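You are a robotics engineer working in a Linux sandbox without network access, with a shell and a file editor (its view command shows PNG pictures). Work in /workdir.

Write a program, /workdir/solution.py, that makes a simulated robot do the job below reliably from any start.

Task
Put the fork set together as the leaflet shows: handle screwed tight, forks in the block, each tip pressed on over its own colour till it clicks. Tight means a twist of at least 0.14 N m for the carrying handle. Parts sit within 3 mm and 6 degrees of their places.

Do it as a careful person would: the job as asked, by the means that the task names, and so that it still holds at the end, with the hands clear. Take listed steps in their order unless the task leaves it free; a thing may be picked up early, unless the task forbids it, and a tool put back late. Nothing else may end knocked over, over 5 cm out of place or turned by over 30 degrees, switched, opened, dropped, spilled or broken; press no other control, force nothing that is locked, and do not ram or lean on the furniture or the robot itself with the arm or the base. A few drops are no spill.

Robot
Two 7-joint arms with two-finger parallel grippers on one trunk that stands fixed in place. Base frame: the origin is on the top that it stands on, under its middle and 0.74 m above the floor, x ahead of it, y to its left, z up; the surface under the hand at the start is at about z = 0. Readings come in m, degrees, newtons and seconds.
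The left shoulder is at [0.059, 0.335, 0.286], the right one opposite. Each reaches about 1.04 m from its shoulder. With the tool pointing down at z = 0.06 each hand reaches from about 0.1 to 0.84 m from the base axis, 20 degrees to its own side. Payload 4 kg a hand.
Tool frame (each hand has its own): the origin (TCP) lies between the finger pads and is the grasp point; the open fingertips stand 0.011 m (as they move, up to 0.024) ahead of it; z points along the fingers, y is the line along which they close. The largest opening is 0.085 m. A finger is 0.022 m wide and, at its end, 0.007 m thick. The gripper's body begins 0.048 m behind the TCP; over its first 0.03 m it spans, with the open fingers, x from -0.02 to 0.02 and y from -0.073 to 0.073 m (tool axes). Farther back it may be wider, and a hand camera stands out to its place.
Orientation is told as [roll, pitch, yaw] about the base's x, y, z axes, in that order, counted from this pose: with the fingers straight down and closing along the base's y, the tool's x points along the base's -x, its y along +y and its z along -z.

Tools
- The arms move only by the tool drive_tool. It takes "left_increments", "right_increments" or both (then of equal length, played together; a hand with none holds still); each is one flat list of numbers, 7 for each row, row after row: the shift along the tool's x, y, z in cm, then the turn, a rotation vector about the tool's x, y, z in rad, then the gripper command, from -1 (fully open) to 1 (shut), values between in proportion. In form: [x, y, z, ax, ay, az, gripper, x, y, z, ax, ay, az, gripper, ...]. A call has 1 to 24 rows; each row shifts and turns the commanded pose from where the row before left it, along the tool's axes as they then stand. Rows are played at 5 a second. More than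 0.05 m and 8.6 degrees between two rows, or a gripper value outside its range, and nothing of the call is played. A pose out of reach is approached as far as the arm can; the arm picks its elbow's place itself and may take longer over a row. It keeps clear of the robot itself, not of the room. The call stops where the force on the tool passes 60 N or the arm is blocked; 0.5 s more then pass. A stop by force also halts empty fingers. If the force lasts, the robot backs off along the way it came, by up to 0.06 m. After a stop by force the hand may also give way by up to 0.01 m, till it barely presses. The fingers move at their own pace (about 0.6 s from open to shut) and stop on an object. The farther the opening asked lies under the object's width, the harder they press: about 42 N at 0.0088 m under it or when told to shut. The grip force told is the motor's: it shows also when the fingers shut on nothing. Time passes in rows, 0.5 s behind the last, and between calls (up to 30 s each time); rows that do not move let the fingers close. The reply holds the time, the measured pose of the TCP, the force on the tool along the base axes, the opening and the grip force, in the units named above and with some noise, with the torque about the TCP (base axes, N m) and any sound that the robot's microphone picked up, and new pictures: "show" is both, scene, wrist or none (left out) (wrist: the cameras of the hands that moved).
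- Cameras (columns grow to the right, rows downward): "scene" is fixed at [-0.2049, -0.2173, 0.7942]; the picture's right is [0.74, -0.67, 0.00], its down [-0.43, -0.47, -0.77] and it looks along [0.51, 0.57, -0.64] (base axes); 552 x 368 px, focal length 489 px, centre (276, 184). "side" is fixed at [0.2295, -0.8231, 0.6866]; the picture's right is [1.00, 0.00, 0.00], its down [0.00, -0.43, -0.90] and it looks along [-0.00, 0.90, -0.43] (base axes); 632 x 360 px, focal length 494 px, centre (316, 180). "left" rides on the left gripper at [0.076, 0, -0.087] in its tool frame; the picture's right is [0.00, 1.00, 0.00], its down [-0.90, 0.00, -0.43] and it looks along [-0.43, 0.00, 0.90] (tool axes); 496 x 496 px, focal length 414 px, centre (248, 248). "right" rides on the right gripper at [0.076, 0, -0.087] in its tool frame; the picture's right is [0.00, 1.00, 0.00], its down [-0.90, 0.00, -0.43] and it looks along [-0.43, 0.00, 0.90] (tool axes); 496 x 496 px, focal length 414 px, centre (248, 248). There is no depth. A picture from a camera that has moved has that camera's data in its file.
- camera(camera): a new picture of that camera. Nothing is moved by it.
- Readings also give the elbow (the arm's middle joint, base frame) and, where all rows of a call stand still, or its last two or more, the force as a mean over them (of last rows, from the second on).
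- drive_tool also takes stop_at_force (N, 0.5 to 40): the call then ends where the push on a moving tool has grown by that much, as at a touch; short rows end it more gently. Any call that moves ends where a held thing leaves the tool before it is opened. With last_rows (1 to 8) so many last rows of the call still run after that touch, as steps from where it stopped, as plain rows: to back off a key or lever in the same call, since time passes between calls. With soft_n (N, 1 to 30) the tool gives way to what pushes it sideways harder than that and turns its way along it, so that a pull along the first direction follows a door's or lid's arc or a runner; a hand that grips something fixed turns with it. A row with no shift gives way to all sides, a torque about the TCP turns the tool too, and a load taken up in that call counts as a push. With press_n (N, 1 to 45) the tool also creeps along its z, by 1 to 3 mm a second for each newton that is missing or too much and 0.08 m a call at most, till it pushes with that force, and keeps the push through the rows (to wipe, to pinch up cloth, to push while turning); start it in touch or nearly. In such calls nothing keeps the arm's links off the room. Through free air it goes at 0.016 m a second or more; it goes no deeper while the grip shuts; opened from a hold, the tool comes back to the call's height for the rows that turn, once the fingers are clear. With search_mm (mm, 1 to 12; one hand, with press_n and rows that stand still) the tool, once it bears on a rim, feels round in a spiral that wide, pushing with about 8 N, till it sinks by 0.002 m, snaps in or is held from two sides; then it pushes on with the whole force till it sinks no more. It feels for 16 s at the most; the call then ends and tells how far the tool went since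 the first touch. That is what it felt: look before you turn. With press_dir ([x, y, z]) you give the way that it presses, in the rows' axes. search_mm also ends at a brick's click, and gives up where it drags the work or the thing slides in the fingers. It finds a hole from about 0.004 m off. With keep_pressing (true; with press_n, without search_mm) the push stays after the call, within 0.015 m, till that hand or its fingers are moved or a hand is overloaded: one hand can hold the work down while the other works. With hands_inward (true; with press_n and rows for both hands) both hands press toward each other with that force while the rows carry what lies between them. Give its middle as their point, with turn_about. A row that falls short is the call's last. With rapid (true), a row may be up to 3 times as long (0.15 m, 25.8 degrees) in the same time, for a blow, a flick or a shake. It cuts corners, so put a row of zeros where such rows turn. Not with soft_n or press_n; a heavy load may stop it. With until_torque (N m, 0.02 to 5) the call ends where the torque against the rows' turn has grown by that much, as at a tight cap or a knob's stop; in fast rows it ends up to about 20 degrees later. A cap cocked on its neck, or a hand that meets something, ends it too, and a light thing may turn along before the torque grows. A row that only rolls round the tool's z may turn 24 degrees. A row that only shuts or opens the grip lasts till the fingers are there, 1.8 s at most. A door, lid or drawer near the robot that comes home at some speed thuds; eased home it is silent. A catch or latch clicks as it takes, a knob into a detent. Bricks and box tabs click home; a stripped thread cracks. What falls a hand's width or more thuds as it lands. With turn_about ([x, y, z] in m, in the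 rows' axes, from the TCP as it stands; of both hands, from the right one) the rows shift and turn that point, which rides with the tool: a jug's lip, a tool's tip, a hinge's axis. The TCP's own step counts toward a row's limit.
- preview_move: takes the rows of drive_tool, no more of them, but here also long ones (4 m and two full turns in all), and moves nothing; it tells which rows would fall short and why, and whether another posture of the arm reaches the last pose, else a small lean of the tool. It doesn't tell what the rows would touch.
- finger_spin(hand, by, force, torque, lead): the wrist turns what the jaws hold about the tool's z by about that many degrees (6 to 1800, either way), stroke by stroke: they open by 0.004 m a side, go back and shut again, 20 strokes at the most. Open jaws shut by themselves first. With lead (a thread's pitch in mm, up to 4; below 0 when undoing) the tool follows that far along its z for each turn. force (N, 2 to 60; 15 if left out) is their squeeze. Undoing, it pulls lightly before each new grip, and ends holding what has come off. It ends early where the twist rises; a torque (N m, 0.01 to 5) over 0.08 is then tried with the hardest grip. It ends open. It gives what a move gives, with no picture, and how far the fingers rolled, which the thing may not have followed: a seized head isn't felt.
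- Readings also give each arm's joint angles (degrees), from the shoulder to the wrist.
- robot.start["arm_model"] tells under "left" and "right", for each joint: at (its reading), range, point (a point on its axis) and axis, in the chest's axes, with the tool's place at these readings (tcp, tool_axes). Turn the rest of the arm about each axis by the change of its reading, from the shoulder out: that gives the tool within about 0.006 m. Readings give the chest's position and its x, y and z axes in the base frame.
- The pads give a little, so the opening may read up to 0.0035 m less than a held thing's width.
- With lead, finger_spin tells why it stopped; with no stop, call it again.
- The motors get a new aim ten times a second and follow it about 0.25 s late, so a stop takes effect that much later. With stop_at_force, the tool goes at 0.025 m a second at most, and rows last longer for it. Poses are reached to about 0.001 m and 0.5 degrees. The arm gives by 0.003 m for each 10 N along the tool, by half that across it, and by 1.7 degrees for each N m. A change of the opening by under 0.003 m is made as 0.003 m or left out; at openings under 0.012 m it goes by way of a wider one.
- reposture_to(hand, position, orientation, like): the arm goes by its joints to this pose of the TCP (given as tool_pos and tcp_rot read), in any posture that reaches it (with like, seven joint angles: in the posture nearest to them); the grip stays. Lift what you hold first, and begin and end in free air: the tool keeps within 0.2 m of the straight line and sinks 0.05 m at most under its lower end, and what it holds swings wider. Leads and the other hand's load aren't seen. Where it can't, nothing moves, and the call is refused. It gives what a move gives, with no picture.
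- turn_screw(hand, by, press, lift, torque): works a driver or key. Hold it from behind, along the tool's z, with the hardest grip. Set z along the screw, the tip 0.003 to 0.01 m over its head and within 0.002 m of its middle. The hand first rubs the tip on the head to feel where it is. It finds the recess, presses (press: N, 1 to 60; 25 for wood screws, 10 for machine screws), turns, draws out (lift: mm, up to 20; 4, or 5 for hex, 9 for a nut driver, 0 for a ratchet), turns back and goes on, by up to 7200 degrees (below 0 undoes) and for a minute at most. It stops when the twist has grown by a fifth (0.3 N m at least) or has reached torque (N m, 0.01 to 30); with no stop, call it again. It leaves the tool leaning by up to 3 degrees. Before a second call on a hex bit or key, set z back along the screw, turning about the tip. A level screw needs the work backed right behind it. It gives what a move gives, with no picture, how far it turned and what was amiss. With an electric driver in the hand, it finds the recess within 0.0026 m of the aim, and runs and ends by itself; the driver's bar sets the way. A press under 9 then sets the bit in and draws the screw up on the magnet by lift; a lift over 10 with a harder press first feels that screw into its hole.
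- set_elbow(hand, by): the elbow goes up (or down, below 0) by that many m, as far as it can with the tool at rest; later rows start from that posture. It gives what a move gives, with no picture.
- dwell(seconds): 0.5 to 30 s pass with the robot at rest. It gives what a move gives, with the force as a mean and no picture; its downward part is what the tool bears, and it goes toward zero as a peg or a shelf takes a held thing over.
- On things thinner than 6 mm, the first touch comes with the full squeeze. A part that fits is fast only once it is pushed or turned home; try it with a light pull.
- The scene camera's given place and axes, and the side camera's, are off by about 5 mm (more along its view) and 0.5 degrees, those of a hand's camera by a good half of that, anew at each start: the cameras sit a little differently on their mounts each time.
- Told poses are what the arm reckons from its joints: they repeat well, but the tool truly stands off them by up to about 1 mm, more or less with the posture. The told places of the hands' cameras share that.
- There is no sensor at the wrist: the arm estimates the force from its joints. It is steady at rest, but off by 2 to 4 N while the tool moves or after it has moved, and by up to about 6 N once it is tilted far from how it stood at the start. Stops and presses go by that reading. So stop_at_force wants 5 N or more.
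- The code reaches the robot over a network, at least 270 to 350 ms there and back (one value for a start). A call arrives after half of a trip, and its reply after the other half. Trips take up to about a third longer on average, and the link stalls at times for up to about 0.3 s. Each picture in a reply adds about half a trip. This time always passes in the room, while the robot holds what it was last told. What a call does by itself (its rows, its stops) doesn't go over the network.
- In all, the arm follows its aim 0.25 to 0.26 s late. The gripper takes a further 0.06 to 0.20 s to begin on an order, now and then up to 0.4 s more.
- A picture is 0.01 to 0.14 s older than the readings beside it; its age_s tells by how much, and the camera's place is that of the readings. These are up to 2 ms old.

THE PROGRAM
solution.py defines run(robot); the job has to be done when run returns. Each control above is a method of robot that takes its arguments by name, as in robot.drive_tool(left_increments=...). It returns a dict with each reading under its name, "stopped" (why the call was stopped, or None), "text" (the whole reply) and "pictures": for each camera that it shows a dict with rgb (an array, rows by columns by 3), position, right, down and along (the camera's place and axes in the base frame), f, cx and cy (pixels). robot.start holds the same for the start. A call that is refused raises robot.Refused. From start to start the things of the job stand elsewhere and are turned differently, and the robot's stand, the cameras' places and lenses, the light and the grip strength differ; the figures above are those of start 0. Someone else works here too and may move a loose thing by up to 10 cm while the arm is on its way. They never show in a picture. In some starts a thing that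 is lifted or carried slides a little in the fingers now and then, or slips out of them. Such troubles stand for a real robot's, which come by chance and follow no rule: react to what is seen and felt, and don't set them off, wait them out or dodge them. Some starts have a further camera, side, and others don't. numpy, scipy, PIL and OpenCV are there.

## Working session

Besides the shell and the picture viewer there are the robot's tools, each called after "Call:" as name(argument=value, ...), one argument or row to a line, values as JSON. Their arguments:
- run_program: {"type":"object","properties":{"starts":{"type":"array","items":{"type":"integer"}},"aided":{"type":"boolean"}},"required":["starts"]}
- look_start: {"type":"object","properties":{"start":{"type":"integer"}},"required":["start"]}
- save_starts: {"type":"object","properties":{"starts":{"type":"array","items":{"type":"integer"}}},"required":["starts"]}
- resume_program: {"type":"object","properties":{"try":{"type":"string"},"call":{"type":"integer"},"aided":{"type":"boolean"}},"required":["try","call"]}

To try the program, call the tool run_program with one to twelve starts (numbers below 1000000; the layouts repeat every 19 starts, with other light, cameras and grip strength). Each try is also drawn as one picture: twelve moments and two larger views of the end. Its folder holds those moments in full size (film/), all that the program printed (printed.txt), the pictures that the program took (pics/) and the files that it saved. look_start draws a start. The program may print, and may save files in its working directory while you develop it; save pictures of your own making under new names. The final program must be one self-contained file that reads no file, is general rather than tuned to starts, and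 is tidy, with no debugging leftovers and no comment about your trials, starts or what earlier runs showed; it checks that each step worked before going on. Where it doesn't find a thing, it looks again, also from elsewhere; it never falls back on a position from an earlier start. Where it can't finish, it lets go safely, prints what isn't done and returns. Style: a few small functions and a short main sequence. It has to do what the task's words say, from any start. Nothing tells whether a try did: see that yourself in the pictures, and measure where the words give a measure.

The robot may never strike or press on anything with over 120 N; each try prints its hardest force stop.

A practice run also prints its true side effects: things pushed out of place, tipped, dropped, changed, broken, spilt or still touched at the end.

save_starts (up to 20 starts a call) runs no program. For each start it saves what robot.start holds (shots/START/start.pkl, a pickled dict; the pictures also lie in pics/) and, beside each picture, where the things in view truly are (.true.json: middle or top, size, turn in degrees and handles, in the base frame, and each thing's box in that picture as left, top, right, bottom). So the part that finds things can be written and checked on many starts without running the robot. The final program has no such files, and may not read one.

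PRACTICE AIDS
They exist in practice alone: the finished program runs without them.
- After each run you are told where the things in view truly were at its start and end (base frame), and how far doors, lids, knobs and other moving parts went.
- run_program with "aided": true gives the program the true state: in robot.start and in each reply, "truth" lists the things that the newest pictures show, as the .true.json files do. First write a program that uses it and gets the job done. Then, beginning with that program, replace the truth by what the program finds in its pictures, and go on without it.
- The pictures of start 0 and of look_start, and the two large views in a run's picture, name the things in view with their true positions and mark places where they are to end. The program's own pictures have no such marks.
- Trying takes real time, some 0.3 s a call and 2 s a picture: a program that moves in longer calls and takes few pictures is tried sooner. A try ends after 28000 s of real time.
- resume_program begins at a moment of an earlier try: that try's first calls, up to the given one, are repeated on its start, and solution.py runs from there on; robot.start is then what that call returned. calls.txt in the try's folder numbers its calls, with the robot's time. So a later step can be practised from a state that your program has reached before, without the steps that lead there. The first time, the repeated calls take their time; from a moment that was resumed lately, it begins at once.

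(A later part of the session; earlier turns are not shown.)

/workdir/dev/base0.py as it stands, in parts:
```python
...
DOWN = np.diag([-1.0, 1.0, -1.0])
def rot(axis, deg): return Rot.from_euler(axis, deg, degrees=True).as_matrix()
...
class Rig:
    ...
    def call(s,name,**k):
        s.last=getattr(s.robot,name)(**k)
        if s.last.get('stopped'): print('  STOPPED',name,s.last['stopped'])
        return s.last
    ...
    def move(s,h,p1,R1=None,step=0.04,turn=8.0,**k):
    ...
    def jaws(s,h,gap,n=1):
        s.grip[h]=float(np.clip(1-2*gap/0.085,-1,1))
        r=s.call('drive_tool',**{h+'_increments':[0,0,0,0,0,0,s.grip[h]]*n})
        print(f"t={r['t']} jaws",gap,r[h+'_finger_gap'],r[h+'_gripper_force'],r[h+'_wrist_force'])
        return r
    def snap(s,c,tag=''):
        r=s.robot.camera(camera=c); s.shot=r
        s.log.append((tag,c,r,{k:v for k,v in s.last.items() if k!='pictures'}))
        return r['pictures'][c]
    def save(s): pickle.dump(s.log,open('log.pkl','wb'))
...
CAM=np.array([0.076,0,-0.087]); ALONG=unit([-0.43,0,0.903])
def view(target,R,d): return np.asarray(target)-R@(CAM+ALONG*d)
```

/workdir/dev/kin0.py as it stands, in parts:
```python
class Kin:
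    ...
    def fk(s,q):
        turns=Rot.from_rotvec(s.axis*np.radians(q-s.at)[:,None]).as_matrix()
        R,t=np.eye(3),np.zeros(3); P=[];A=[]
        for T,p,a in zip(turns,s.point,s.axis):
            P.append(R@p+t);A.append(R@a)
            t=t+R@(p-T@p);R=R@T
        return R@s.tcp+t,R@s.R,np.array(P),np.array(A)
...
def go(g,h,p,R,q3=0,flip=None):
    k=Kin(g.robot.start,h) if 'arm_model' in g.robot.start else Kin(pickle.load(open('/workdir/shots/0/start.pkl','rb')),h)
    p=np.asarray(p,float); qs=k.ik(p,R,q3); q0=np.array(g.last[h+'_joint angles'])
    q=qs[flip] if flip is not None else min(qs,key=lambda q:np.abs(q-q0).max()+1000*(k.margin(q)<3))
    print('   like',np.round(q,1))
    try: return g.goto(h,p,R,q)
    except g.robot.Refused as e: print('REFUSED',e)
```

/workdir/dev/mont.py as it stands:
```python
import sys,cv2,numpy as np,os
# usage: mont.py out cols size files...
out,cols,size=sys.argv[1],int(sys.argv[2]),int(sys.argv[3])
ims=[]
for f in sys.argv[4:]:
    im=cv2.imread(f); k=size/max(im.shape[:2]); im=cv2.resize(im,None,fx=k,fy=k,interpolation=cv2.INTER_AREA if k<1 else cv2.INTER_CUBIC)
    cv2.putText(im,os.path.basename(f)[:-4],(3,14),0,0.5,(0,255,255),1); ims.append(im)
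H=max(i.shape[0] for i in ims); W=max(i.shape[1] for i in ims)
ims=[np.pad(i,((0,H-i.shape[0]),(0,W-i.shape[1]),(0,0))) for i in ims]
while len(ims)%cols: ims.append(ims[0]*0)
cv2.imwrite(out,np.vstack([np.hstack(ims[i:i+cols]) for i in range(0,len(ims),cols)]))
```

View /workdir/view/a.jpg

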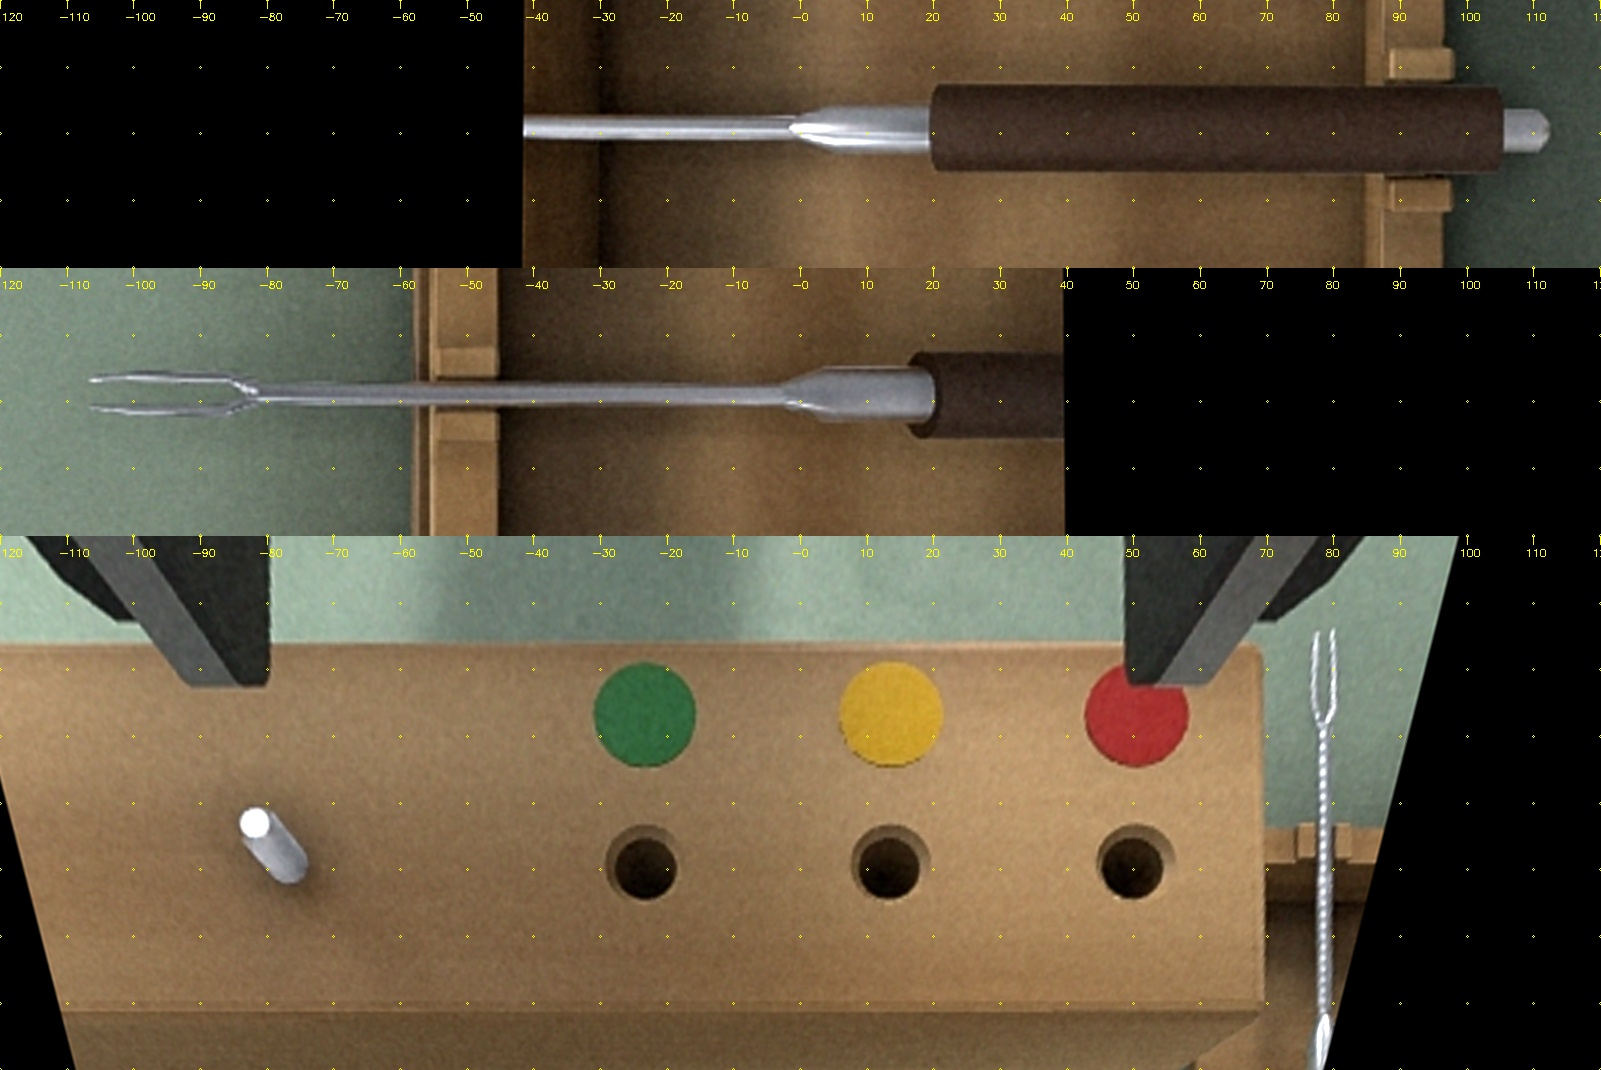

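View /workdir/view/b.jpg

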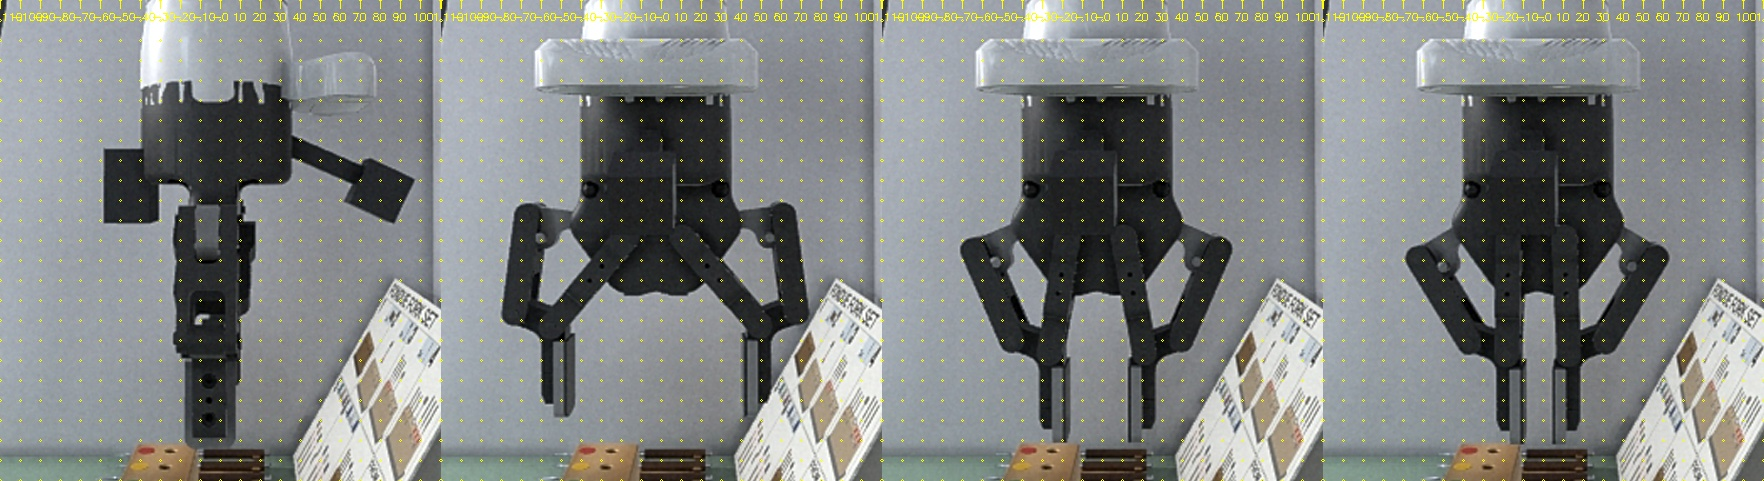

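```bash
cd /workdir; cat > dev/m2.py <<'E'
np.set_printoptions(precision=2,suppress=True,linewidth=150)
for s in range(0,20):
    st=pickle.load(open(f'shots/{s}/start.pkl','rb')); o=[]
    for c in('left','right'):
        p=st['pictures'][c]; R=np.c_[p['right'],p['down'],p['along']]; Rt=rot('xyz',st[c+'_tcp_rot'])@DOWN
        k=Kin(st,c)
        o+=[(p['position']-st[c+'_tool_pos'])@Rt*1e3,Rot.from_matrix(Rt.T@R).as_euler('zyx',degrees=True),(k.tcp-st[c+'_tool_pos'])*1e3]
    print(s,*o)
st=pickle.load(open(f'shots/0/start.pkl','rb'))
for run in('002','003'):
  for t,c,r,s in pickle.load(open(f'runs/{run}_start0/log.pkl','rb')):
    p=r['pictures'][c]; Rt=rot('xyz',s[c+'_tcp_rot'])@DOWN
    print(t,c,(p['position']-Rt@CAM-s[c+'_tool_pos'])*1e3,(Kin(st,c).fk(np.array(s[c+'_joint angles']))[0]-s[c+'_tool_pos'])*1e3)
E
cat dev/base0.py dev/kin0.py dev/m2.py | python3 -
```

```text
0 [ 75.35   0.92 -85.37] [ 90.02 -25.54   0.09] [ 0.   0.  -0.1] [ 75.9  -0.6 -86.8] [ 89.96 -25.47   0.06] [-0.1  0.1  0.1]
1 [ 75.95  -1.62 -85.17] [ 90.05 -25.54   0.09] [-0.1  0.   0.1] [ 77.2   0.  -86.5] [ 90.04 -25.51   0.02] [-0.2  0.3  0.3]
2 [ 76.7   -0.87 -85.8 ] [ 90.11 -25.56  -0.05] [0.1 0.1 0.1] [ 76.25   0.65 -86.43] [ 90.14 -25.55   0.02] [0.2 0.1 0.1]
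3 [ 77.    0.9 -85.6] [ 90.03 -25.52   0.04] [-0.1  0.1  0. ] [ 75.4    0.17 -86.  ] [ 89.96 -25.58  -0.01] [ 0.1  0.1 -0.1]
4 [ 77.35  -0.54 -85.74] [ 90.07 -25.44   0.09] [ 0.   0.2 -0.1] [ 76.3   0.3 -86.5] [ 90.03 -25.43   0.02] [ 0.   0.2 -0.2]
5 [ 76.2   1.5 -85.4] [ 90.08 -25.49   0.02] [0.2 0.  0.1] [ 75.8   0.  -86.4] [ 90.04 -25.46   0.03] [ 0.1 -0.2  0. ]
6 [ 75.85  -1.32 -85.47] [ 90.   -25.49  -0.05] [-0.12 -0.26  0.1 ] [ 76.45   0.08 -86.63] [ 90.03 -25.53   0.01] [0.13 0.05 0.1 ]
7 [ 76.    -1.18 -85.4 ] [ 89.96 -25.6   -0.01] [-0.1  0.   0. ] [ 76.7   0.  -86.4] [ 89.97 -25.58  -0.06] [ 0.1  0.2 -0.1]
8 [ 75.8   -0.65 -85.4 ] [ 90.04 -25.59  -0.02] [ 0.1 -0.1  0. ] [ 77.1  -0.2 -86.5] [ 90.08 -25.58  -0.04] [-0.1 -0.2  0.2]
9 [ 75.3    0.89 -85.8 ] [ 90.04 -25.47   0.06] [-0.03  0.18  0.1 ] [ 76.    -0.55 -86.5 ] [ 90.01 -25.52   0.04] [ 0.01 -0.05  0.  ]
10 [ 77.4  -0.7 -85.6] [ 89.96 -25.52   0.03] [ 0.03 -0.23  0.  ] [ 76.5   0.2 -86.5] [ 89.99 -25.56   0.01] [-0.   -0.14  0.1 ]
11 [ 77.1  -0.7 -85.7] [ 90.12 -25.5    0.09] [0.2 0.  0.5] [ 76.7   0.4 -86.9] [ 90.07 -25.46   0.05] [ 0.1 -0.1  0.4]
12 [ 75.1  -0.9 -85.4] [ 89.99 -25.42   0.  ] [-0.1  -0.08  0.  ] [ 76.6   -0.35 -86.7 ] [ 89.96 -25.4   -0.  ] [ 0.03 -0.15  0.1 ]
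13 [ 76.2   1.  -85.5] [ 89.97 -25.5    0.05] [ 0.   0.2 -0.2] [ 75.75   0.1  -86.57] [ 90.01 -25.51   0.1 ] [0.1 0.1 0. ]
14 [ 77.    1.4 -85. ] [ 90.   -25.47   0.01] [0.2 0.  0.1] [ 75.4  -0.2 -86.5] [ 90.03 -25.46   0.02] [ 0.3 -0.1  0.1]
15 [ 77.65  -0.24 -85.54] [ 89.97 -25.53   0.01] [ 0.3 -0.2  0.1] [ 76.25   0.65 -86.73] [ 90.01 -25.53   0.1 ] [ 0.3 -0.2  0.1]
16 [ 76.1  -1.5 -85.2] [ 90.03 -25.49  -0.  ] [-0.1 -0.1  0.1] [ 77.    0.1 -86.4] [ 90.03 -25.47  -0.  ] [-0.1  0.1  0.1]
17 [ 74.6   0.1 -85. ] [ 89.94 -25.5   -0.12] [ 0.11 -0.08 -0.3 ] [ 76.3   -0.76 -86.5 ] [ 90.03 -25.51  -0.06] [ 0.03 -0.05 -0.1 ]
18 [ 77.5   -0.55 -85.6 ] [ 90.09 -25.44   0.06] [0.2 0.3 0.1] [ 76.6   0.8 -86.4] [ 90.07 -25.49   0.09] [-0.   0.2 -0.2]
19 [ 77.5   0.8 -85.3] [ 90.02 -25.49   0.08] [-0.4  0.1  0. ] [ 76.25   0.17 -86.63] [ 89.99 -25.5   -0.02] [-0.2 -0.2  0.3]
handle right [ 0.15 -1.11 -0.53] [-0.13 -0.14 -0.03]
tip right [ 0.39 -0.8  -0.3 ] [-0.64  0.3  -0.17]
stud side right [ 0.35 -0.4  -0.8 ] [-0.01  0.22  0.19]
leaflet left [ 0.6   0.91 -1.87] [-0.67  0.09 -0.51]
rack left [ 0.81  0.99 -1.5 ] [-0.05 -0.26 -0.27]
fork handles left [ 0.71  0.79 -1.7 ] [-0.14 -0.2  -0.39]
prongs left [ 1.04  0.75 -1.53] [0.27 0.16 0.03]
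holes left [ 1.07  0.88 -1.63] [-0.13  0.42 -0.21]
top left [ 0.64  1.03 -1.4 ] [-0.16 -0.19 -0.09]
rack left [ 1.    1.1  -1.63] [ 0.04 -0.04 -0.5 ]
fork handles left [ 0.38  1.02 -1.38] [-0.15  0.35  0.36]
prongs left [ 1.98  1.78 -1.82] [ 0.12  0.67 -0.11]
holes left [ 0.9   1.1  -1.93] [-0.58  0.57  0.  ]
top left [ 1.35  1.46 -1.87] [ 0.38  0.4  -0.1 ]
top left [ 0.81  0.85 -1.77] [ 0.19  0.67 -0.  ]
top left [ 1.15  1.35 -1.47] [ 0.37  0.09 -0.05]
gripper side right [ 0.16 -0.17 -0.37] [-0.26 -0.16 -0.05]
gripper front right [ 0.57 -0.47 -0.37] [-0.21 -0.41  0.43]
gripper front 30 right [ 0.57 -0.37 -0.37] [-0.21 -0.41  0.43]
gripper front 14 right [ 0.38 -0.47 -0.37] [-0.21 -0.41  0.43]
own 14 left [ 0.85  1.05 -1.57] [-0.55  0.63 -0.08]
```

```bash
cd /workdir; cat > dev/e3.py <<'E'
def tr(g,name,c='scene'):
    g.snap(c,name)
    for t in g.shot['truth']:
        if name in t['name']: print('     TRUTH',t['name'],t['centre'],t['yaw'],t['tilt'],t['foot_top_z'])
def extra(r): print('     ',{k:v for k,v in r.items() if not k.endswith(('_pos','_rot','elbow','angles','axes','position','_gap','gripper_force','z of')) and k not in('text','pictures','truth')})
def run(robot):
    g=Rig(robot); h='right'
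    go(g,'left',[0.33,0.25,0.35],rot('z',180)@DOWN)
    stud=np.array([0.405,-0.065,0.147])
    Ro=rot('z',90)@rot('y',50)@DOWN
    go(g,'left',view(stud+[0,0,0.04],Ro,0.3),Ro)
    c=np.array([0.269,-0.077,0.016]); R=rot('z',59)@rot('y',-20)@DOWN
    p=c-R[:,2]*0.014
    go(g,h,p+[0,0,0.3],R); g.jaws(h,0.05); g.move(h,p+[0,0,0.05],R); g.move(h,p,R,step=0.01); g.snap(h,'pre'); g.jaws(h,0); g.snap(h,'held')
    g.move(h,p+[0,0,0.3],R)
    R2=rot('z',-90)@rot('y',70)@DOWN
    p2=stud+[0,0,0.055+0.015]-R2[:,2]*0.014
    go(g,h,p2+[0,0,0.08],R2)
    g.move(h,p2+[0,0,0.01],R2);g.move(h,p2+[0,0,0.005],R2); g.snap(h,'over'); tr(g,'handle','left')
    extra(g.move(h,p2-[0,0,0.02],R2,step=0.002,stop_at_force=6)); tr(g,'handle','left')
    extra(g.jaws(h,0.05)); tr(g,'handle','left')
    g.move(h,p2-R2[:,2]*0.06,R2); g.move(h,p2-R2[:,2]*0.06+[0,0,0.12],R2)
    R=rot('z',180)@DOWN
    go(g,h,stud+[0,0,0.2],R); g.snap(h,'knob')
    g.move(h,stud+[0,0,0.12],R,step=0.015); tr(g,'handle','left')
    for i in range(3):
        r=g.call('finger_spin',hand=h,by=720,lead=1.25,torque=0.2); extra(r); print(r['right_tool_pos'],r['right_tcp_rot'],r['right_finger_gap']); tr(g,'handle','left')
    g.save()
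E
cat dev/base0.py dev/kin0.py dev/e3.py > solution.py
```

```text
(no output)
```

Call:
run_program(
  starts=[12],
  aided=true,
)

```text
start 12: the program ran to its end; ended at 90 s after 31 calls; force stops 0; side effects: none; picture: runs/004_start12/film.png
truly, at the start (base frame, m): dipping fork middle [0.261, 0.372, 0.03], turned -71.0 degrees; dipping fork middle [0.274, 0.334, 0.03], turned -71.0 degrees; dipping fork middle [0.287, 0.295, 0.03], turned -71.0 degrees; dipping fork middle [0.301, 0.256, 0.03], turned -71.0 degrees; dipping fork middle [0.314, 0.217, 0.03], turned -71.0 degrees; dipping fork middle [0.327, 0.179, 0.03], turned -71.0 degrees; carrying handle middle [0.269, -0.077, 0.016], turned -121.0 degrees; red fork tip middle [0.549, -0.244, 0.009], turned -17.0 degrees; yellow fork tip middle [0.529, -0.117, 0.009], turned -167.0 degrees; green fork tip middle [0.254, 0.057, 0.009], turned -167.0 degrees; blue fork tip middle [0.158, -0.159, 0.009], turned -149.0 degrees; white fork tip middle [0.199, 0.027, 0.009], turned 15.0 degrees; purple fork tip middle [0.219, -0.191, 0.009], turned -53.0 degrees; fork block middle [0.4, -0.065, 0.081], turned -90.0 degrees; notched rest middle [0.312, 0.282, 0.016], turned -71.0 degrees
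truly, at the end (base frame, m): dipping fork middle [0.261, 0.372, 0.03], turned -71.0 degrees; dipping fork middle [0.274, 0.334, 0.03], turned -71.0 degrees; dipping fork middle [0.287, 0.295, 0.03], turned -71.0 degrees; dipping fork middle [0.301, 0.256, 0.03], turned -71.0 degrees; dipping fork middle [0.314, 0.217, 0.03], turned -71.0 degrees; dipping fork middle [0.327, 0.179, 0.03], turned -71.0 degrees; carrying handle middle [0.288, -0.007, 0.016], turned -27.0 degrees; red fork tip middle [0.549, -0.244, 0.009], turned -17.0 degrees; yellow fork tip middle [0.529, -0.117, 0.009], turned -167.0 degrees; green fork tip middle [0.254, 0.057, 0.009], turned -167.0 degrees; blue fork tip middle [0.158, -0.159, 0.009], turned -149.0 degrees; white fork tip middle [0.199, 0.027, 0.009], turned 15.0 degrees; purple fork tip middle [0.219, -0.191, 0.009], turned -53.0 degrees; fork block middle [0.4, -0.065, 0.081], turned -90.0 degrees; leaflet middle [0.624, 0.15, 0.133], turned -92.0 degrees; small shallot middle [0.421, -0.408, 0.02], turned -115.0 degrees
wrist_force': [0.8, -2.0, 0.7], 'right_mean force': [0.85, -1.97, 0.7], 'right_torque': [-0.23, -0.1, 0.55]}
     TRUTH carrying handle [0.288, -0.007, 0.016] -27.0 90 [-0.006, 0.038]
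t=66.3 right at [ 0.4044 -0.1352  0.2418] err [-0.6 -0.7 -0.5] [ 0.   0.1 -0.3] q [-14.7, 33.5, 1.4, 123.2, 111.8, -78.3, -22.9] F [2.7, -0.7, -1.8] gap 0.0503
t=68.1 right at [ 0.4053 -0.1331  0.3626] err [0.3 1.4 0.3] [ 0.   0.2 -0. ] q [-14.6, 18.0, 1.0, 115.6, 114.7, -87.1, -44.4] F [1.5, -1.9, -1.9] gap 0.0503
   like [ 37.4  16.9   0.   79.   -0.   84.2 -37.4]
t=78.3 goto right at [ 0.4051 -0.0649  0.3469] err [ 0.1  0.1 -0.1] [-0.2 -0.   0.2] q [36.8, 17.0, -1.0, 78.7, 0.5, 84.3, -37.5] F [0.8, -0.5, 0.3]
t=80.9 right at [ 0.4048 -0.065   0.2662] err [-0.2  0.  -0.8] [ 0.4  0.2 -0.3] q [36.2, 19.3, -1.3, 90.7, 0.0, 69.9, -37.7] F [-0.2, 0.9, 0.7] gap 0.0503
     TRUTH carrying handle [0.288, -0.007, 0.016] -27.0 90 [-0.006, 0.038]
  STOPPED finger_spin the jaws are shut, and hold nothing
      {'stopped': 'the jaws are shut, and hold nothing', 't': 84.2, 'left_wrist_force': [-0.7, -0.4, -1.8], 'left_mean force': [-0.69, -0.42, -1.78], 'left_torque': [-0.37, -0.01, 0.11], 'right_wrist_force': [-0.2, 0.8, 0.9], 'right_mean force': [-0.17, 0.81, 0.86], 'right_torque': [-0.19, -0.19, 0.1], 'fingers rolled': 0.0, 'strokes': 0}
[0.4048, -0.0651, 0.267] [-0.4, -0.1, 179.7] 0.0
     TRUTH carrying handle [0.288, -0.007, 0.016] -27.0 90 [-0.006, 0.038]
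  STOPPED finger_spin the jaws are shut, and hold nothing
      {'stopped': 'the jaws are shut, and hold nothing', 't': 86.9, 'left_wrist_force': [-0.6, -0.4, -1.8], 'left_mean force': [-0.63, -0.43, -1.81], 'left_torque': [-0.35, -0.03, 0.1], 'right_wrist_force': [-0.2, 0.8, 0.8], 'right_mean force': [-0.19, 0.81, 0.88], 'right_torque': [-0.19, -0.21, 0.09], 'fingers rolled': 0.0, 'strokes': 0}
[0.4048, -0.0651, 0.267] [-0.4, -0.1, 179.7] 0.0
     TRUTH carrying handle [0.288, -0.007, 0.016] -27.0 90 [-0.006, 0.038]
  STOPPED finger_spin the jaws are shut, and hold nothing
      {'stopped': 'the jaws are shut, and hold nothing', 't': 89.7, 'left_wrist_force': [-0.7, -0.4, -1.8], 'left_mean force': [-0.61, -0.42, -1.8], 'left_torque': [-0.35, -0.05, 0.13], 'right_wrist_force': [-0.2, 0.8, 0.9], 'right_mean force': [-0.2, 0.84, 0.87], 'right_torque': [-0.2, -0.21, 0.11], 'fingers rolled': 0.0, 'strokes': 0}
[0.4048, -0.0651, 0.2671] [-0.4, -0.1, 179.7] 0.0
     TRUTH carrying handle [0.288, -0.007, 0.016] -27.0 90 [-0.006, 0.038]
```

```bash
cd /workdir; d=$(ls -d runs/* | tail -1); head -n -8 $d/printed.txt | cut -c1-400; python3 dev/mont.py view/a.jpg 4 400 $(ls $d/pics/*.png | grep -v /000)
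```

```text
   like [ 16.3  -4.    0.  102.4   0.   81.6 -16.3]
t=9.6 goto left at [0.3298 0.2502 0.3503] err [-0.2  0.2  0.3] [ 0.1  0.1 -0.2] q [10.4, -3.8, -5.4, 102.2, -0.3, 81.8, -15.6] F [-0.9, 0.4, 2.9]
   like [  8.3  10.3   0.  109.2 -56.3  65.6 109.1]
t=16.9 goto left at [0.4051 0.0417 0.3454] err [ 0.1 -0.1 -0.4] [-0.2  0.1  0. ] q [6.2, 10.5, -2.2, 109.3, -56.2, 65.3, 109.1] F [-0.7, -0.4, -1.7]
   like [  45.9  -11.7    0.   116.    -5.4   56.3 -164.6]
t=33.2 goto right at [ 0.2663 -0.081   0.3288] err [-0.2  0.1 -0.4] [-0.1  0.1 -0. ] q [40.4, -11.5, -4.2, 115.9, -6.8, 56.5, -162.8] F [0.5, -0.1, 0.1]
t=34.6 jaws 0.05 0.05 0.1 [0.5, -0.1, 0.1]
t=40.3 right at [ 0.2669 -0.0808  0.0799] err [0.4 0.3 0.7] [-0.1 -0.  -0. ] q [-85.3, -45.7, -99.1, 144.9, -90.5, 55.4, -68.4] F [0.7, 0.7, 0.4] gap 0.05
t=41.7 right at [ 0.2676 -0.0797  0.0716] err [ 1.1  1.4 42.4] [-0.2  0.   0.1] q [-84.1, -61.8, -86.1, 145.0, -89.6, 75.6, -68.5] F [-0.3, 0.0, 0.6] gap 0.05
t=43.6 jaws 0 0.0 30.0 [-0.3, 0.0, 0.6]
t=46.7 right at [ 0.2672 -0.0816  0.3295] err [ 0.7 -0.5  0.3] [-0.2  0.  -0. ] q [-56.5, -39.2, -49.9, 114.6, -47.7, 86.3, -108.5] F [0.8, 2.1, -0.7] gap 0.0
   like [ -6.7  24.3   0.  122.1 106.7 -77.  -34.3]
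t=56.2 goto right at [ 0.4054 -0.0783  0.3015] err [ 0.4 -0.1 -0.3] [0.1 0.3 0. ] q [-8.3, 24.6, -2.2, 121.8, 107.1, -76.3, -35.0] F [3.3, -0.1, -1.1]
t=57.5 right at [ 0.4046 -0.0774  0.2318] err [-0.4  0.8  0. ] [-0.1 -0.   0.1] q [-7.5, 34.5, -1.4, 125.1, 103.5, -72.7, -21.3] F [2.9, -1.3, 0.5] gap 0.0
t=58.5 right at [ 0.4053 -0.0786  0.2268] err [ 0.3 -0.4  0. ] [ 0.1 -0.4  0.1] q [-7.8, 35.4, -1.5, 125.3, 103.2, -72.6, -19.8] F [2.0, -0.1, 0.0] gap 0.0
     TRUTH carrying handle [0.288, -0.007, 0.016] -27.0 90 [-0.006, 0.038]
t=62.8 right at [ 0.4056 -0.0788  0.2022] err [ 0.6 -0.6  0.4] [-0.2 -0.   0.1] q [-7.8, 39.2, -1.6, 125.5, 102.2, -71.3, -16.2] F [0.8, -2.0, 0.7] gap 0.0
      {'stopped': None, 't': 62.8, 'left_wrist_force': [-0.8, -0.3, -1.7], 'left_torque': [-0.39, -0.06, 0.12], 'right_wrist_force': [0.8, -2.0, 0.7], 'right_torque': [-0.22, -0.1, 0.54]}
     TRUTH carrying handle [0.288, -0.007, 0.016] -27.0 90 [-0.006, 0.038]
t=64.6 jaws 0.05 0.0503 0.1 [0.8, -2.0, 0.7]
      {'stopped': None, 't': 64.6, 'left_wrist_force': [-0.8, -0.3, -1.8], 'left_mean force': [-0.81, -0.31, -1.76], 'left_torque': [-0.4, -0.06, 0.13], 'right_wrist_force': [0.8, -2.0, 0.7], 'right_mean force': [0.85, -1.97, 0.7], 'right_torque': [-0.23, -0.1, 0.55]}
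     TRUTH carrying handle [0.288, -0.007, 0.016] -27.0 90 [-0.006, 0.038]
t=66.3 right at [ 0.4044 -0.1352  0.2418] err [-0.6 -0.7 -0.5] [ 0.   0.1 -0.3] q [-14.7, 33.5, 1.4, 123.2, 111.8, -78.3, -22.9] F [2.7, -0.7, -1.8] gap 0.0503
t=68.1 right at [ 0.4053 -0.1331  0.3626] err [0.3 1.4 0.3] [ 0.   0.2 -0. ] q [-14.6, 18.0, 1.0, 115.6, 114.7, -87.1, -44.4] F [1.5, -1.9, -1.9] gap 0.0503
   like [ 37.4  16.9   0.   79.   -0.   84.2 -37.4]
t=78.3 goto right at [ 0.4051 -0.0649  0.3469] err [ 0.1  0.1 -0.1] [-0.2 -0.   0.2] q [36.8, 17.0, -1.0, 78.7, 0.5, 84.3, -37.5] F [0.8, -0.5, 0.3]
t=80.9 right at [ 0.4048 -0.065   0.2662] err [-0.2  0.  -0.8] [ 0.4  0.2 -0.3] q [36.2, 19.3, -1.3, 90.7, 0.0, 69.9, -37.7] F [-0.2, 0.9, 0.7] gap 0.0503
     TRUTH carrying handle [0.288, -0.007, 0.016] -27.0 90 [-0.006, 0.038]
  STOPPED finger_spin the jaws are shut, and hold nothing
      {'stopped': 'the jaws are shut, and hold nothing', 't': 84.2, 'left_wrist_force': [-0.7, -0.4, -1.8], 'left_mean force': [-0.69, -0.42, -1.78], 'left_torque': [-0.37, -0.01, 0.11], 'right_wrist_force': [-0.2, 0.8, 0.9], 'right_mean force': [-0.17, 0.81, 0.86], 'right_torque': [-0.19, -0.19, 0.1], 'fingers rolled': 0.0, 'strokes': 0}
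[0.4048, -0.0651, 0.267] [-0.4, -0.1, 179.7] 0.0
     TRUTH carrying handle [0.288, -0.007, 0.016] -27.0 90 [-0.006, 0.038]
```

View /workdir/view/a.jpg

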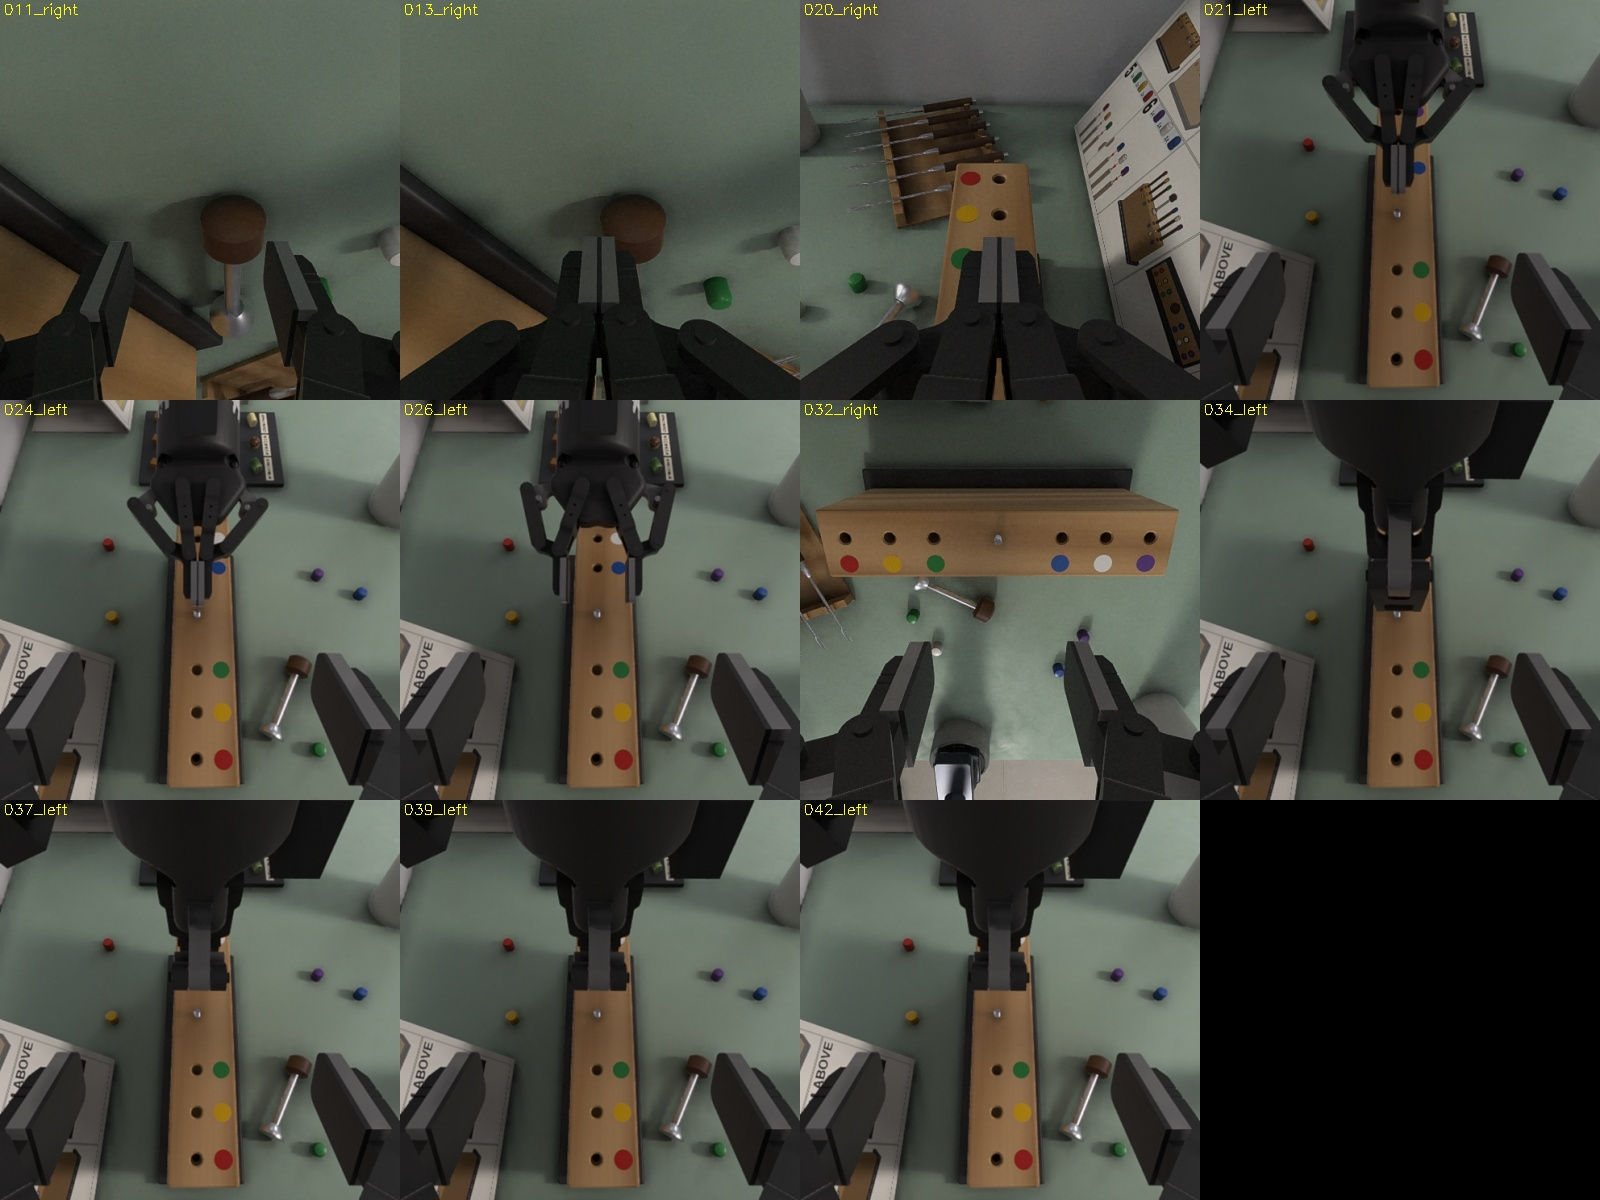

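```bash
cd /workdir; cat > dev/x0.py <<'E'
def tr(g,name,c='scene'):
    g.snap(c,name); o=[]
    for t in g.shot['truth']:
        if name in t['name']:
            o.append(t)
            if not (name=='dipping' and t['centre'][2]==0.03): print('     TRUTH',t['name'],t['centre'],t['yaw'],t['tilt'],t['foot_top_z'])
    return o
def extra(r,h='left'): print('     ',{k:v for k,v in r.items() if not k.endswith(('_pos','_rot','elbow','angles','axes','position','_gap','gripper_force','z of','wrist_force')) and k not in('text','pictures','truth','t') and not k.startswith('right' if h=='left' else 'left')})
def pad(): print('\n'*2500)
E
cat > dev/e3.py <<'E'
def run(robot):
    g=Rig(robot); h='left'; o='right'
    stud=np.array([0.405,-0.065,0.147])
    R=rot('z',59)@rot('y',-20)@DOWN
    go(g,o,[0.35,-0.33,0.35],rot('z',180)@DOWN)
    go(g,h,[0.28,-0.04,0.33],R)
    g.move(h,[0.27,-0.07,0.18],R)
    t=tr(g,'handle',h)[0]; c=np.array(t['centre']); yaw=(t['yaw']+121+45)%90-45-121
    R=rot('z',yaw+180)@rot('y',-20)@DOWN
    p=c-R[:,2]*0.014
    g.jaws(h,0.04); g.move(h,p+[0,0,0.15],R); g.move(h,p+[0,0,0.05],R); tr(g,'handle',h);g.move(h,p,R,step=0.01); g.jaws(h,0); g.snap(h,'held')
    g.move(h,p+[0,0,0.3],R)
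    R2=rot('z',90)@rot('y',70)@DOWN
    p2=stud+[0,0,0.055+0.015]-R2[:,2]*0.014
    go(g,h,p2+[0,0,0.08],R2)
    Ro=rot('z',-120)@rot('y',50)@DOWN
    go(g,o,view(stud+[0,0,0.04],Ro,0.27),Ro)
    g.move(h,p2+[0,0,0.01],R2);g.move(h,p2+[0,0,0.005],R2); tr(g,'handle',o)
    extra(g.move(h,p2-[0,0,0.02],R2,step=0.002,stop_at_force=6)); tr(g,'handle',o)
    extra(g.jaws(h,0.05)); tr(g,'handle',o)
    g.move(h,p2-R2[:,2]*0.06,R2); g.move(h,p2-R2[:,2]*0.06+[0,0,0.12],R2)
    R=rot('z',180)@DOWN
    go(g,h,stud+[0,0,0.2],R); g.snap(h,'knob')
    g.move(h,stud+[0,0,0.12],R,step=0.015); tr(g,'handle',o)
    for i in range(3):
        r=g.call('finger_spin',hand=h,by=720,lead=1.25,torque=0.2); extra(r); print(r[h+'_tool_pos'],r[h+'_tcp_rot'],r[h+'_finger_gap']); tr(g,'handle',o)
    g.save(); pad()
E
cat dev/base0.py dev/kin0.py dev/x0.py dev/e3.py > solution.py
```

```text
(no output)
```

Call:
run_program(
  starts=[12],
  aided=true,
)

```text
start 12: the program ran to its end; ended at 196 s after 33 calls; force stops 0; side effects: none; picture: runs/005_start12/film.png
truly, at the start (base frame, m): dipping fork middle [0.261, 0.372, 0.03], turned -71.0 degrees; dipping fork middle [0.274, 0.334, 0.03], turned -71.0 degrees; dipping fork middle [0.287, 0.295, 0.03], turned -71.0 degrees; dipping fork middle [0.301, 0.256, 0.03], turned -71.0 degrees; dipping fork middle [0.314, 0.217, 0.03], turned -71.0 degrees; dipping fork middle [0.327, 0.179, 0.03], turned -71.0 degrees; carrying handle middle [0.269, -0.077, 0.016], turned -121.0 degrees; red fork tip middle [0.549, -0.244, 0.009], turned -17.0 degrees; yellow fork tip middle [0.529, -0.117, 0.009], turned -167.0 degrees; green fork tip middle [0.254, 0.057, 0.009], turned -167.0 degrees; blue fork tip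 middle [0.158, -0.159, 0.009], turned -149.0 degrees; white fork tip middle [0.199, 0.027, 0.009], turned 15.0 degrees; purple fork tip middle [0.219, -0.191, 0.009], turned -53.0 degrees; fork block middle [0.4, -0.065, 0.081], turned -90.0 degrees; notched rest middle [0.312, 0.282, 0.016], turned -71.0 degrees
truly, at the end (base frame, m): dipping fork middle [0.261, 0.372, 0.03], turned -71.0 degrees; dipping fork middle [0.274, 0.334, 0.03], turned -71.0 degrees; dipping fork middle [0.287, 0.295, 0.03], turned -71.0 degrees; dipping fork middle [0.301, 0.256, 0.03], turned -71.0 degrees; dipping fork middle [0.314, 0.217, 0.03], turned -71.0 degrees; dipping fork middle [0.327, 0.179, 0.03], turned -71.0 degrees; carrying handle middle [0.406, -0.065, 0.205], turned 90.0 degrees; red fork tip middle [0.549, -0.244, 0.009], turned -17.0 degrees; yellow fork tip middle [0.529, -0.117, 0.009], turned -167.0 degrees; green fork tip middle [0.254, 0.057, 0.009], turned -167.0 degrees; blue fork tip middle [0.158, -0.159, 0.009], turned -149.0 degrees; white fork tip middle [0.199, 0.027, 0.009], turned 15.0 degrees; purple fork tip middle [0.219, -0.191, 0.009], turned -53.0 degrees; fork block middle [0.4, -0.065, 0.081], turned -90.0 degrees; leaflet middle [0.624, 0.15, 0.133], turned -92.0 degrees; small peeled clove middle [0.361, -0.408, 0.02], turned -93.0 degrees
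```

```bash
cd /workdir; d=$(ls -d runs/* | tail -1); grep -v -e like -e '^$' $d/printed.txt | cut -c1-400; python3 dev/mont.py view/a.jpg 4 400 $(ls $d/pics/*.png | grep -v /000)
```

```text
t=7.9 goto right at [ 0.3501 -0.33    0.3502] err [0.1 0.  0.2] [ 0.1 -0.1  0.3] q [-0.2, -2.9, 0.1, 101.3, -0.1, 81.5, 0.6] F [0.8, 1.9, 1.2]
t=14.3 goto left at [ 0.2794 -0.0401  0.3301] err [-0.6 -0.1  0.1] [ 0.3  0.1 -0. ] q [69.5, 25.3, -1.1, 73.0, 15.9, 94.8, 50.0] F [0.0, 2.7, -2.1]
t=15.9 left at [ 0.2705 -0.071   0.1801] err [ 0.5 -1.   0.1] [-0.1  0.1  0.1] q [70.7, 35.5, -2.4, 84.6, 16.7, 74.3, 41.5] F [0.6, 1.7, -1.1] gap 0.0853
     TRUTH carrying handle [0.269, -0.077, 0.016] -121.0 90 [0.0, 0.032]
t=17.9 jaws 0.04 0.0405 0.1 [0.4, 1.8, -1.6]
t=18.9 left at [ 0.2668 -0.081   0.1791] err [ 0.3  0.1 -0.1] [ 0.2 -0.3  0.1] q [71.6, 36.7, -2.5, 82.7, 16.8, 75.3, 40.6] F [0.9, 2.0, -3.0] gap 0.0405
t=20.5 left at [ 0.2665 -0.0817  0.0785] err [-0.  -0.6 -0.7] [-0.   0.1 -0.4] q [71.5, 44.8, -2.6, 88.5, 18.6, 61.9, 36.8] F [-2.2, 1.1, -1.7] gap 0.0405
     TRUTH carrying handle [0.269, -0.077, 0.016] -121.0 90 [0.0, 0.032]
t=22.8 left at [ 0.2666 -0.0811  0.0289] err [ 0.1  0.  -0.3] [-0.   0.1  0.1] q [72.4, 49.6, -0.7, 89.8, 18.4, 55.8, 35.5] F [-2.3, 1.4, -1.7] gap 0.0405
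t=24.1 jaws 0 0.0099 36.7 [-2.4, 1.8, -0.9]
t=27.2 left at [ 0.2655 -0.0809  0.3306] err [-1.   0.2  1.4] [-0.1 -0.2  0.1] q [71.6, 30.1, -2.8, 65.2, 16.1, 98.3, 47.1] F [1.3, 2.1, -2.1] gap 0.0099
t=34.3 goto left at [ 0.4049 -0.0518  0.3018] err [-0.1  0.   0. ] [-0.1 -0.1 -0.1] q [14.0, 25.2, -0.7, 120.4, -90.1, 65.2, 143.3] F [-0.6, -1.8, -0.4]
t=40.7 goto right at [ 0.3578 -0.1467  0.3184] err [-0.  -0.  -0.1] [-0.   0.4 -0.1] q [-6.1, -10.4, 0.9, 135.7, -63.1, 51.9, 107.1] F [0.0, -0.3, -0.8]
t=42.0 left at [ 0.4048 -0.0513  0.2316] err [-0.2  0.5 -0.2] [0.2 0.1 0.3] q [13.8, 34.9, -1.2, 123.8, -96.2, 65.2, 157.3] F [-1.4, -1.7, -2.2] gap 0.0099
t=43.0 left at [ 0.4054 -0.0522  0.2265] err [ 0.4 -0.4 -0.3] [-0.1 -0.2 -0.2] q [13.7, 36.0, -1.2, 123.5, -96.2, 65.7, 158.7] F [-2.1, -1.4, -1.3] gap 0.0099
     TRUTH carrying handle [0.405, -0.065, 0.223] 87.0 0 [0.167, 0.278]
  STOPPED drive_tool stopped in row 8 (left hand): the force on the tool changed by as much as was asked; the commanded pose now lies on the row's line, as far along as the tool got
t=46.0 left at [ 0.4059 -0.0518  0.2133] err [ 0.9  0.  11.5] [-0.1 -0.1 -0.2] q [13.7, 38.1, -1.2, 123.7, -97.1, 65.9, 160.9] F [0.0, -1.2, -0.5] gap 0.0099
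      {'stopped': "stopped in row 8 (left hand): the force on the tool changed by as much as was asked; the commanded pose now lies on the row's line, as far along as the tool got", 'left_torque': [-0.25, -0.11, 0.43], 'stopped in row 8 (left hand)': "the force on the tool changed by as much as was asked; the commanded pose now lies on the row's line, as far along as the tool got"}
     TRUTH carrying handle [0.406, -0.065, 0.209] 86.0 0 [0.154, 0.264]
t=47.8 jaws 0.05 0.0496 0.1 [-0.9, -1.1, -0.4]
      {'stopped': None, 'left_mean force': [-0.66, -1.11, -0.37], 'left_torque': [-0.18, -0.12, 0.38]}
     TRUTH carrying handle [0.406, -0.065, 0.209] 86.0 0 [0.154, 0.264]
t=49.5 left at [0.4041 0.0054 0.2429] err [-0.9  0.9  0.6] [-0.  -0.1  0.1] q [6.7, 32.7, 1.7, 125.3, -87.5, 70.4, 156.7] F [-0.1, -3.0, -0.7] gap 0.05
t=51.1 left at [0.4062 0.0033 0.3628] err [ 1.2 -1.2  0.5] [ 0.4  0.2 -0.1] q [7.2, 16.8, 1.7, 117.2, -78.9, 72.5, 131.0] F [0.6, -3.0, -1.6] gap 0.0496
t=61.1 goto left at [ 0.4051 -0.0644  0.3465] err [ 0.1  0.6 -0.5] [-0.1  0.1 -0.2] q [48.6, 29.9, 0.0, 59.2, -0.2, 90.9, -48.4] F [1.4, 2.1, -1.3]
t=63.5 left at [ 0.4052 -0.065   0.2669] err [ 0.2  0.  -0.1] [ 0.1 -0.1  0.2] q [48.7, 31.2, -0.1, 71.5, 0.2, 77.3, -49.1] F [1.2, -1.1, -1.7] gap 0.0496
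     TRUTH carrying handle [0.406, -0.065, 0.209] 86.0 0 [0.154, 0.264]
      {'stopped': None, 'left_mean force': [1.31, 1.33, -1.98], 'left_torque': [-0.31, 0.21, -0.05], 'fingers rolled': 720.0, 'strokes': 5}
[0.4057, -0.0649, 0.2662] [-0.8, -0.2, 0.1] 0.0476
     TRUTH carrying handle [0.406, -0.065, 0.207] 86.0 0 [0.152, 0.262]
  STOPPED finger_spin the twist at the wrist rose to the torque asked for
      {'stopped': 'the twist at the wrist rose to the torque asked for', 'left_mean force': [0.47, -0.07, 0.11], 'left_torque': [-0.18, 0.08, 0.01], 'fingers rolled': 683.0, 'strokes': 6}
[0.4055, -0.065, 0.2653] [-0.4, 0.4, 67.5] 0.0476
     TRUTH carrying handle [0.406, -0.065, 0.205] 92.0 0 [0.15, 0.26]
  STOPPED finger_spin the twist at the wrist rose to the torque asked for
      {'stopped': 'the twist at the wrist rose to the torque asked for', 'left_mean force': [-0.34, -0.41, -0.8], 'left_torque': [-0.05, -0.11, -0.08], 'fingers rolled': 1.0, 'strokes': 2}
[0.4056, -0.0649, 0.2653] [-0.4, 0.4, 65.5] 0.0476
     TRUTH carrying handle [0.406, -0.065, 0.205] 90.0 0 [0.15, 0.26]
```

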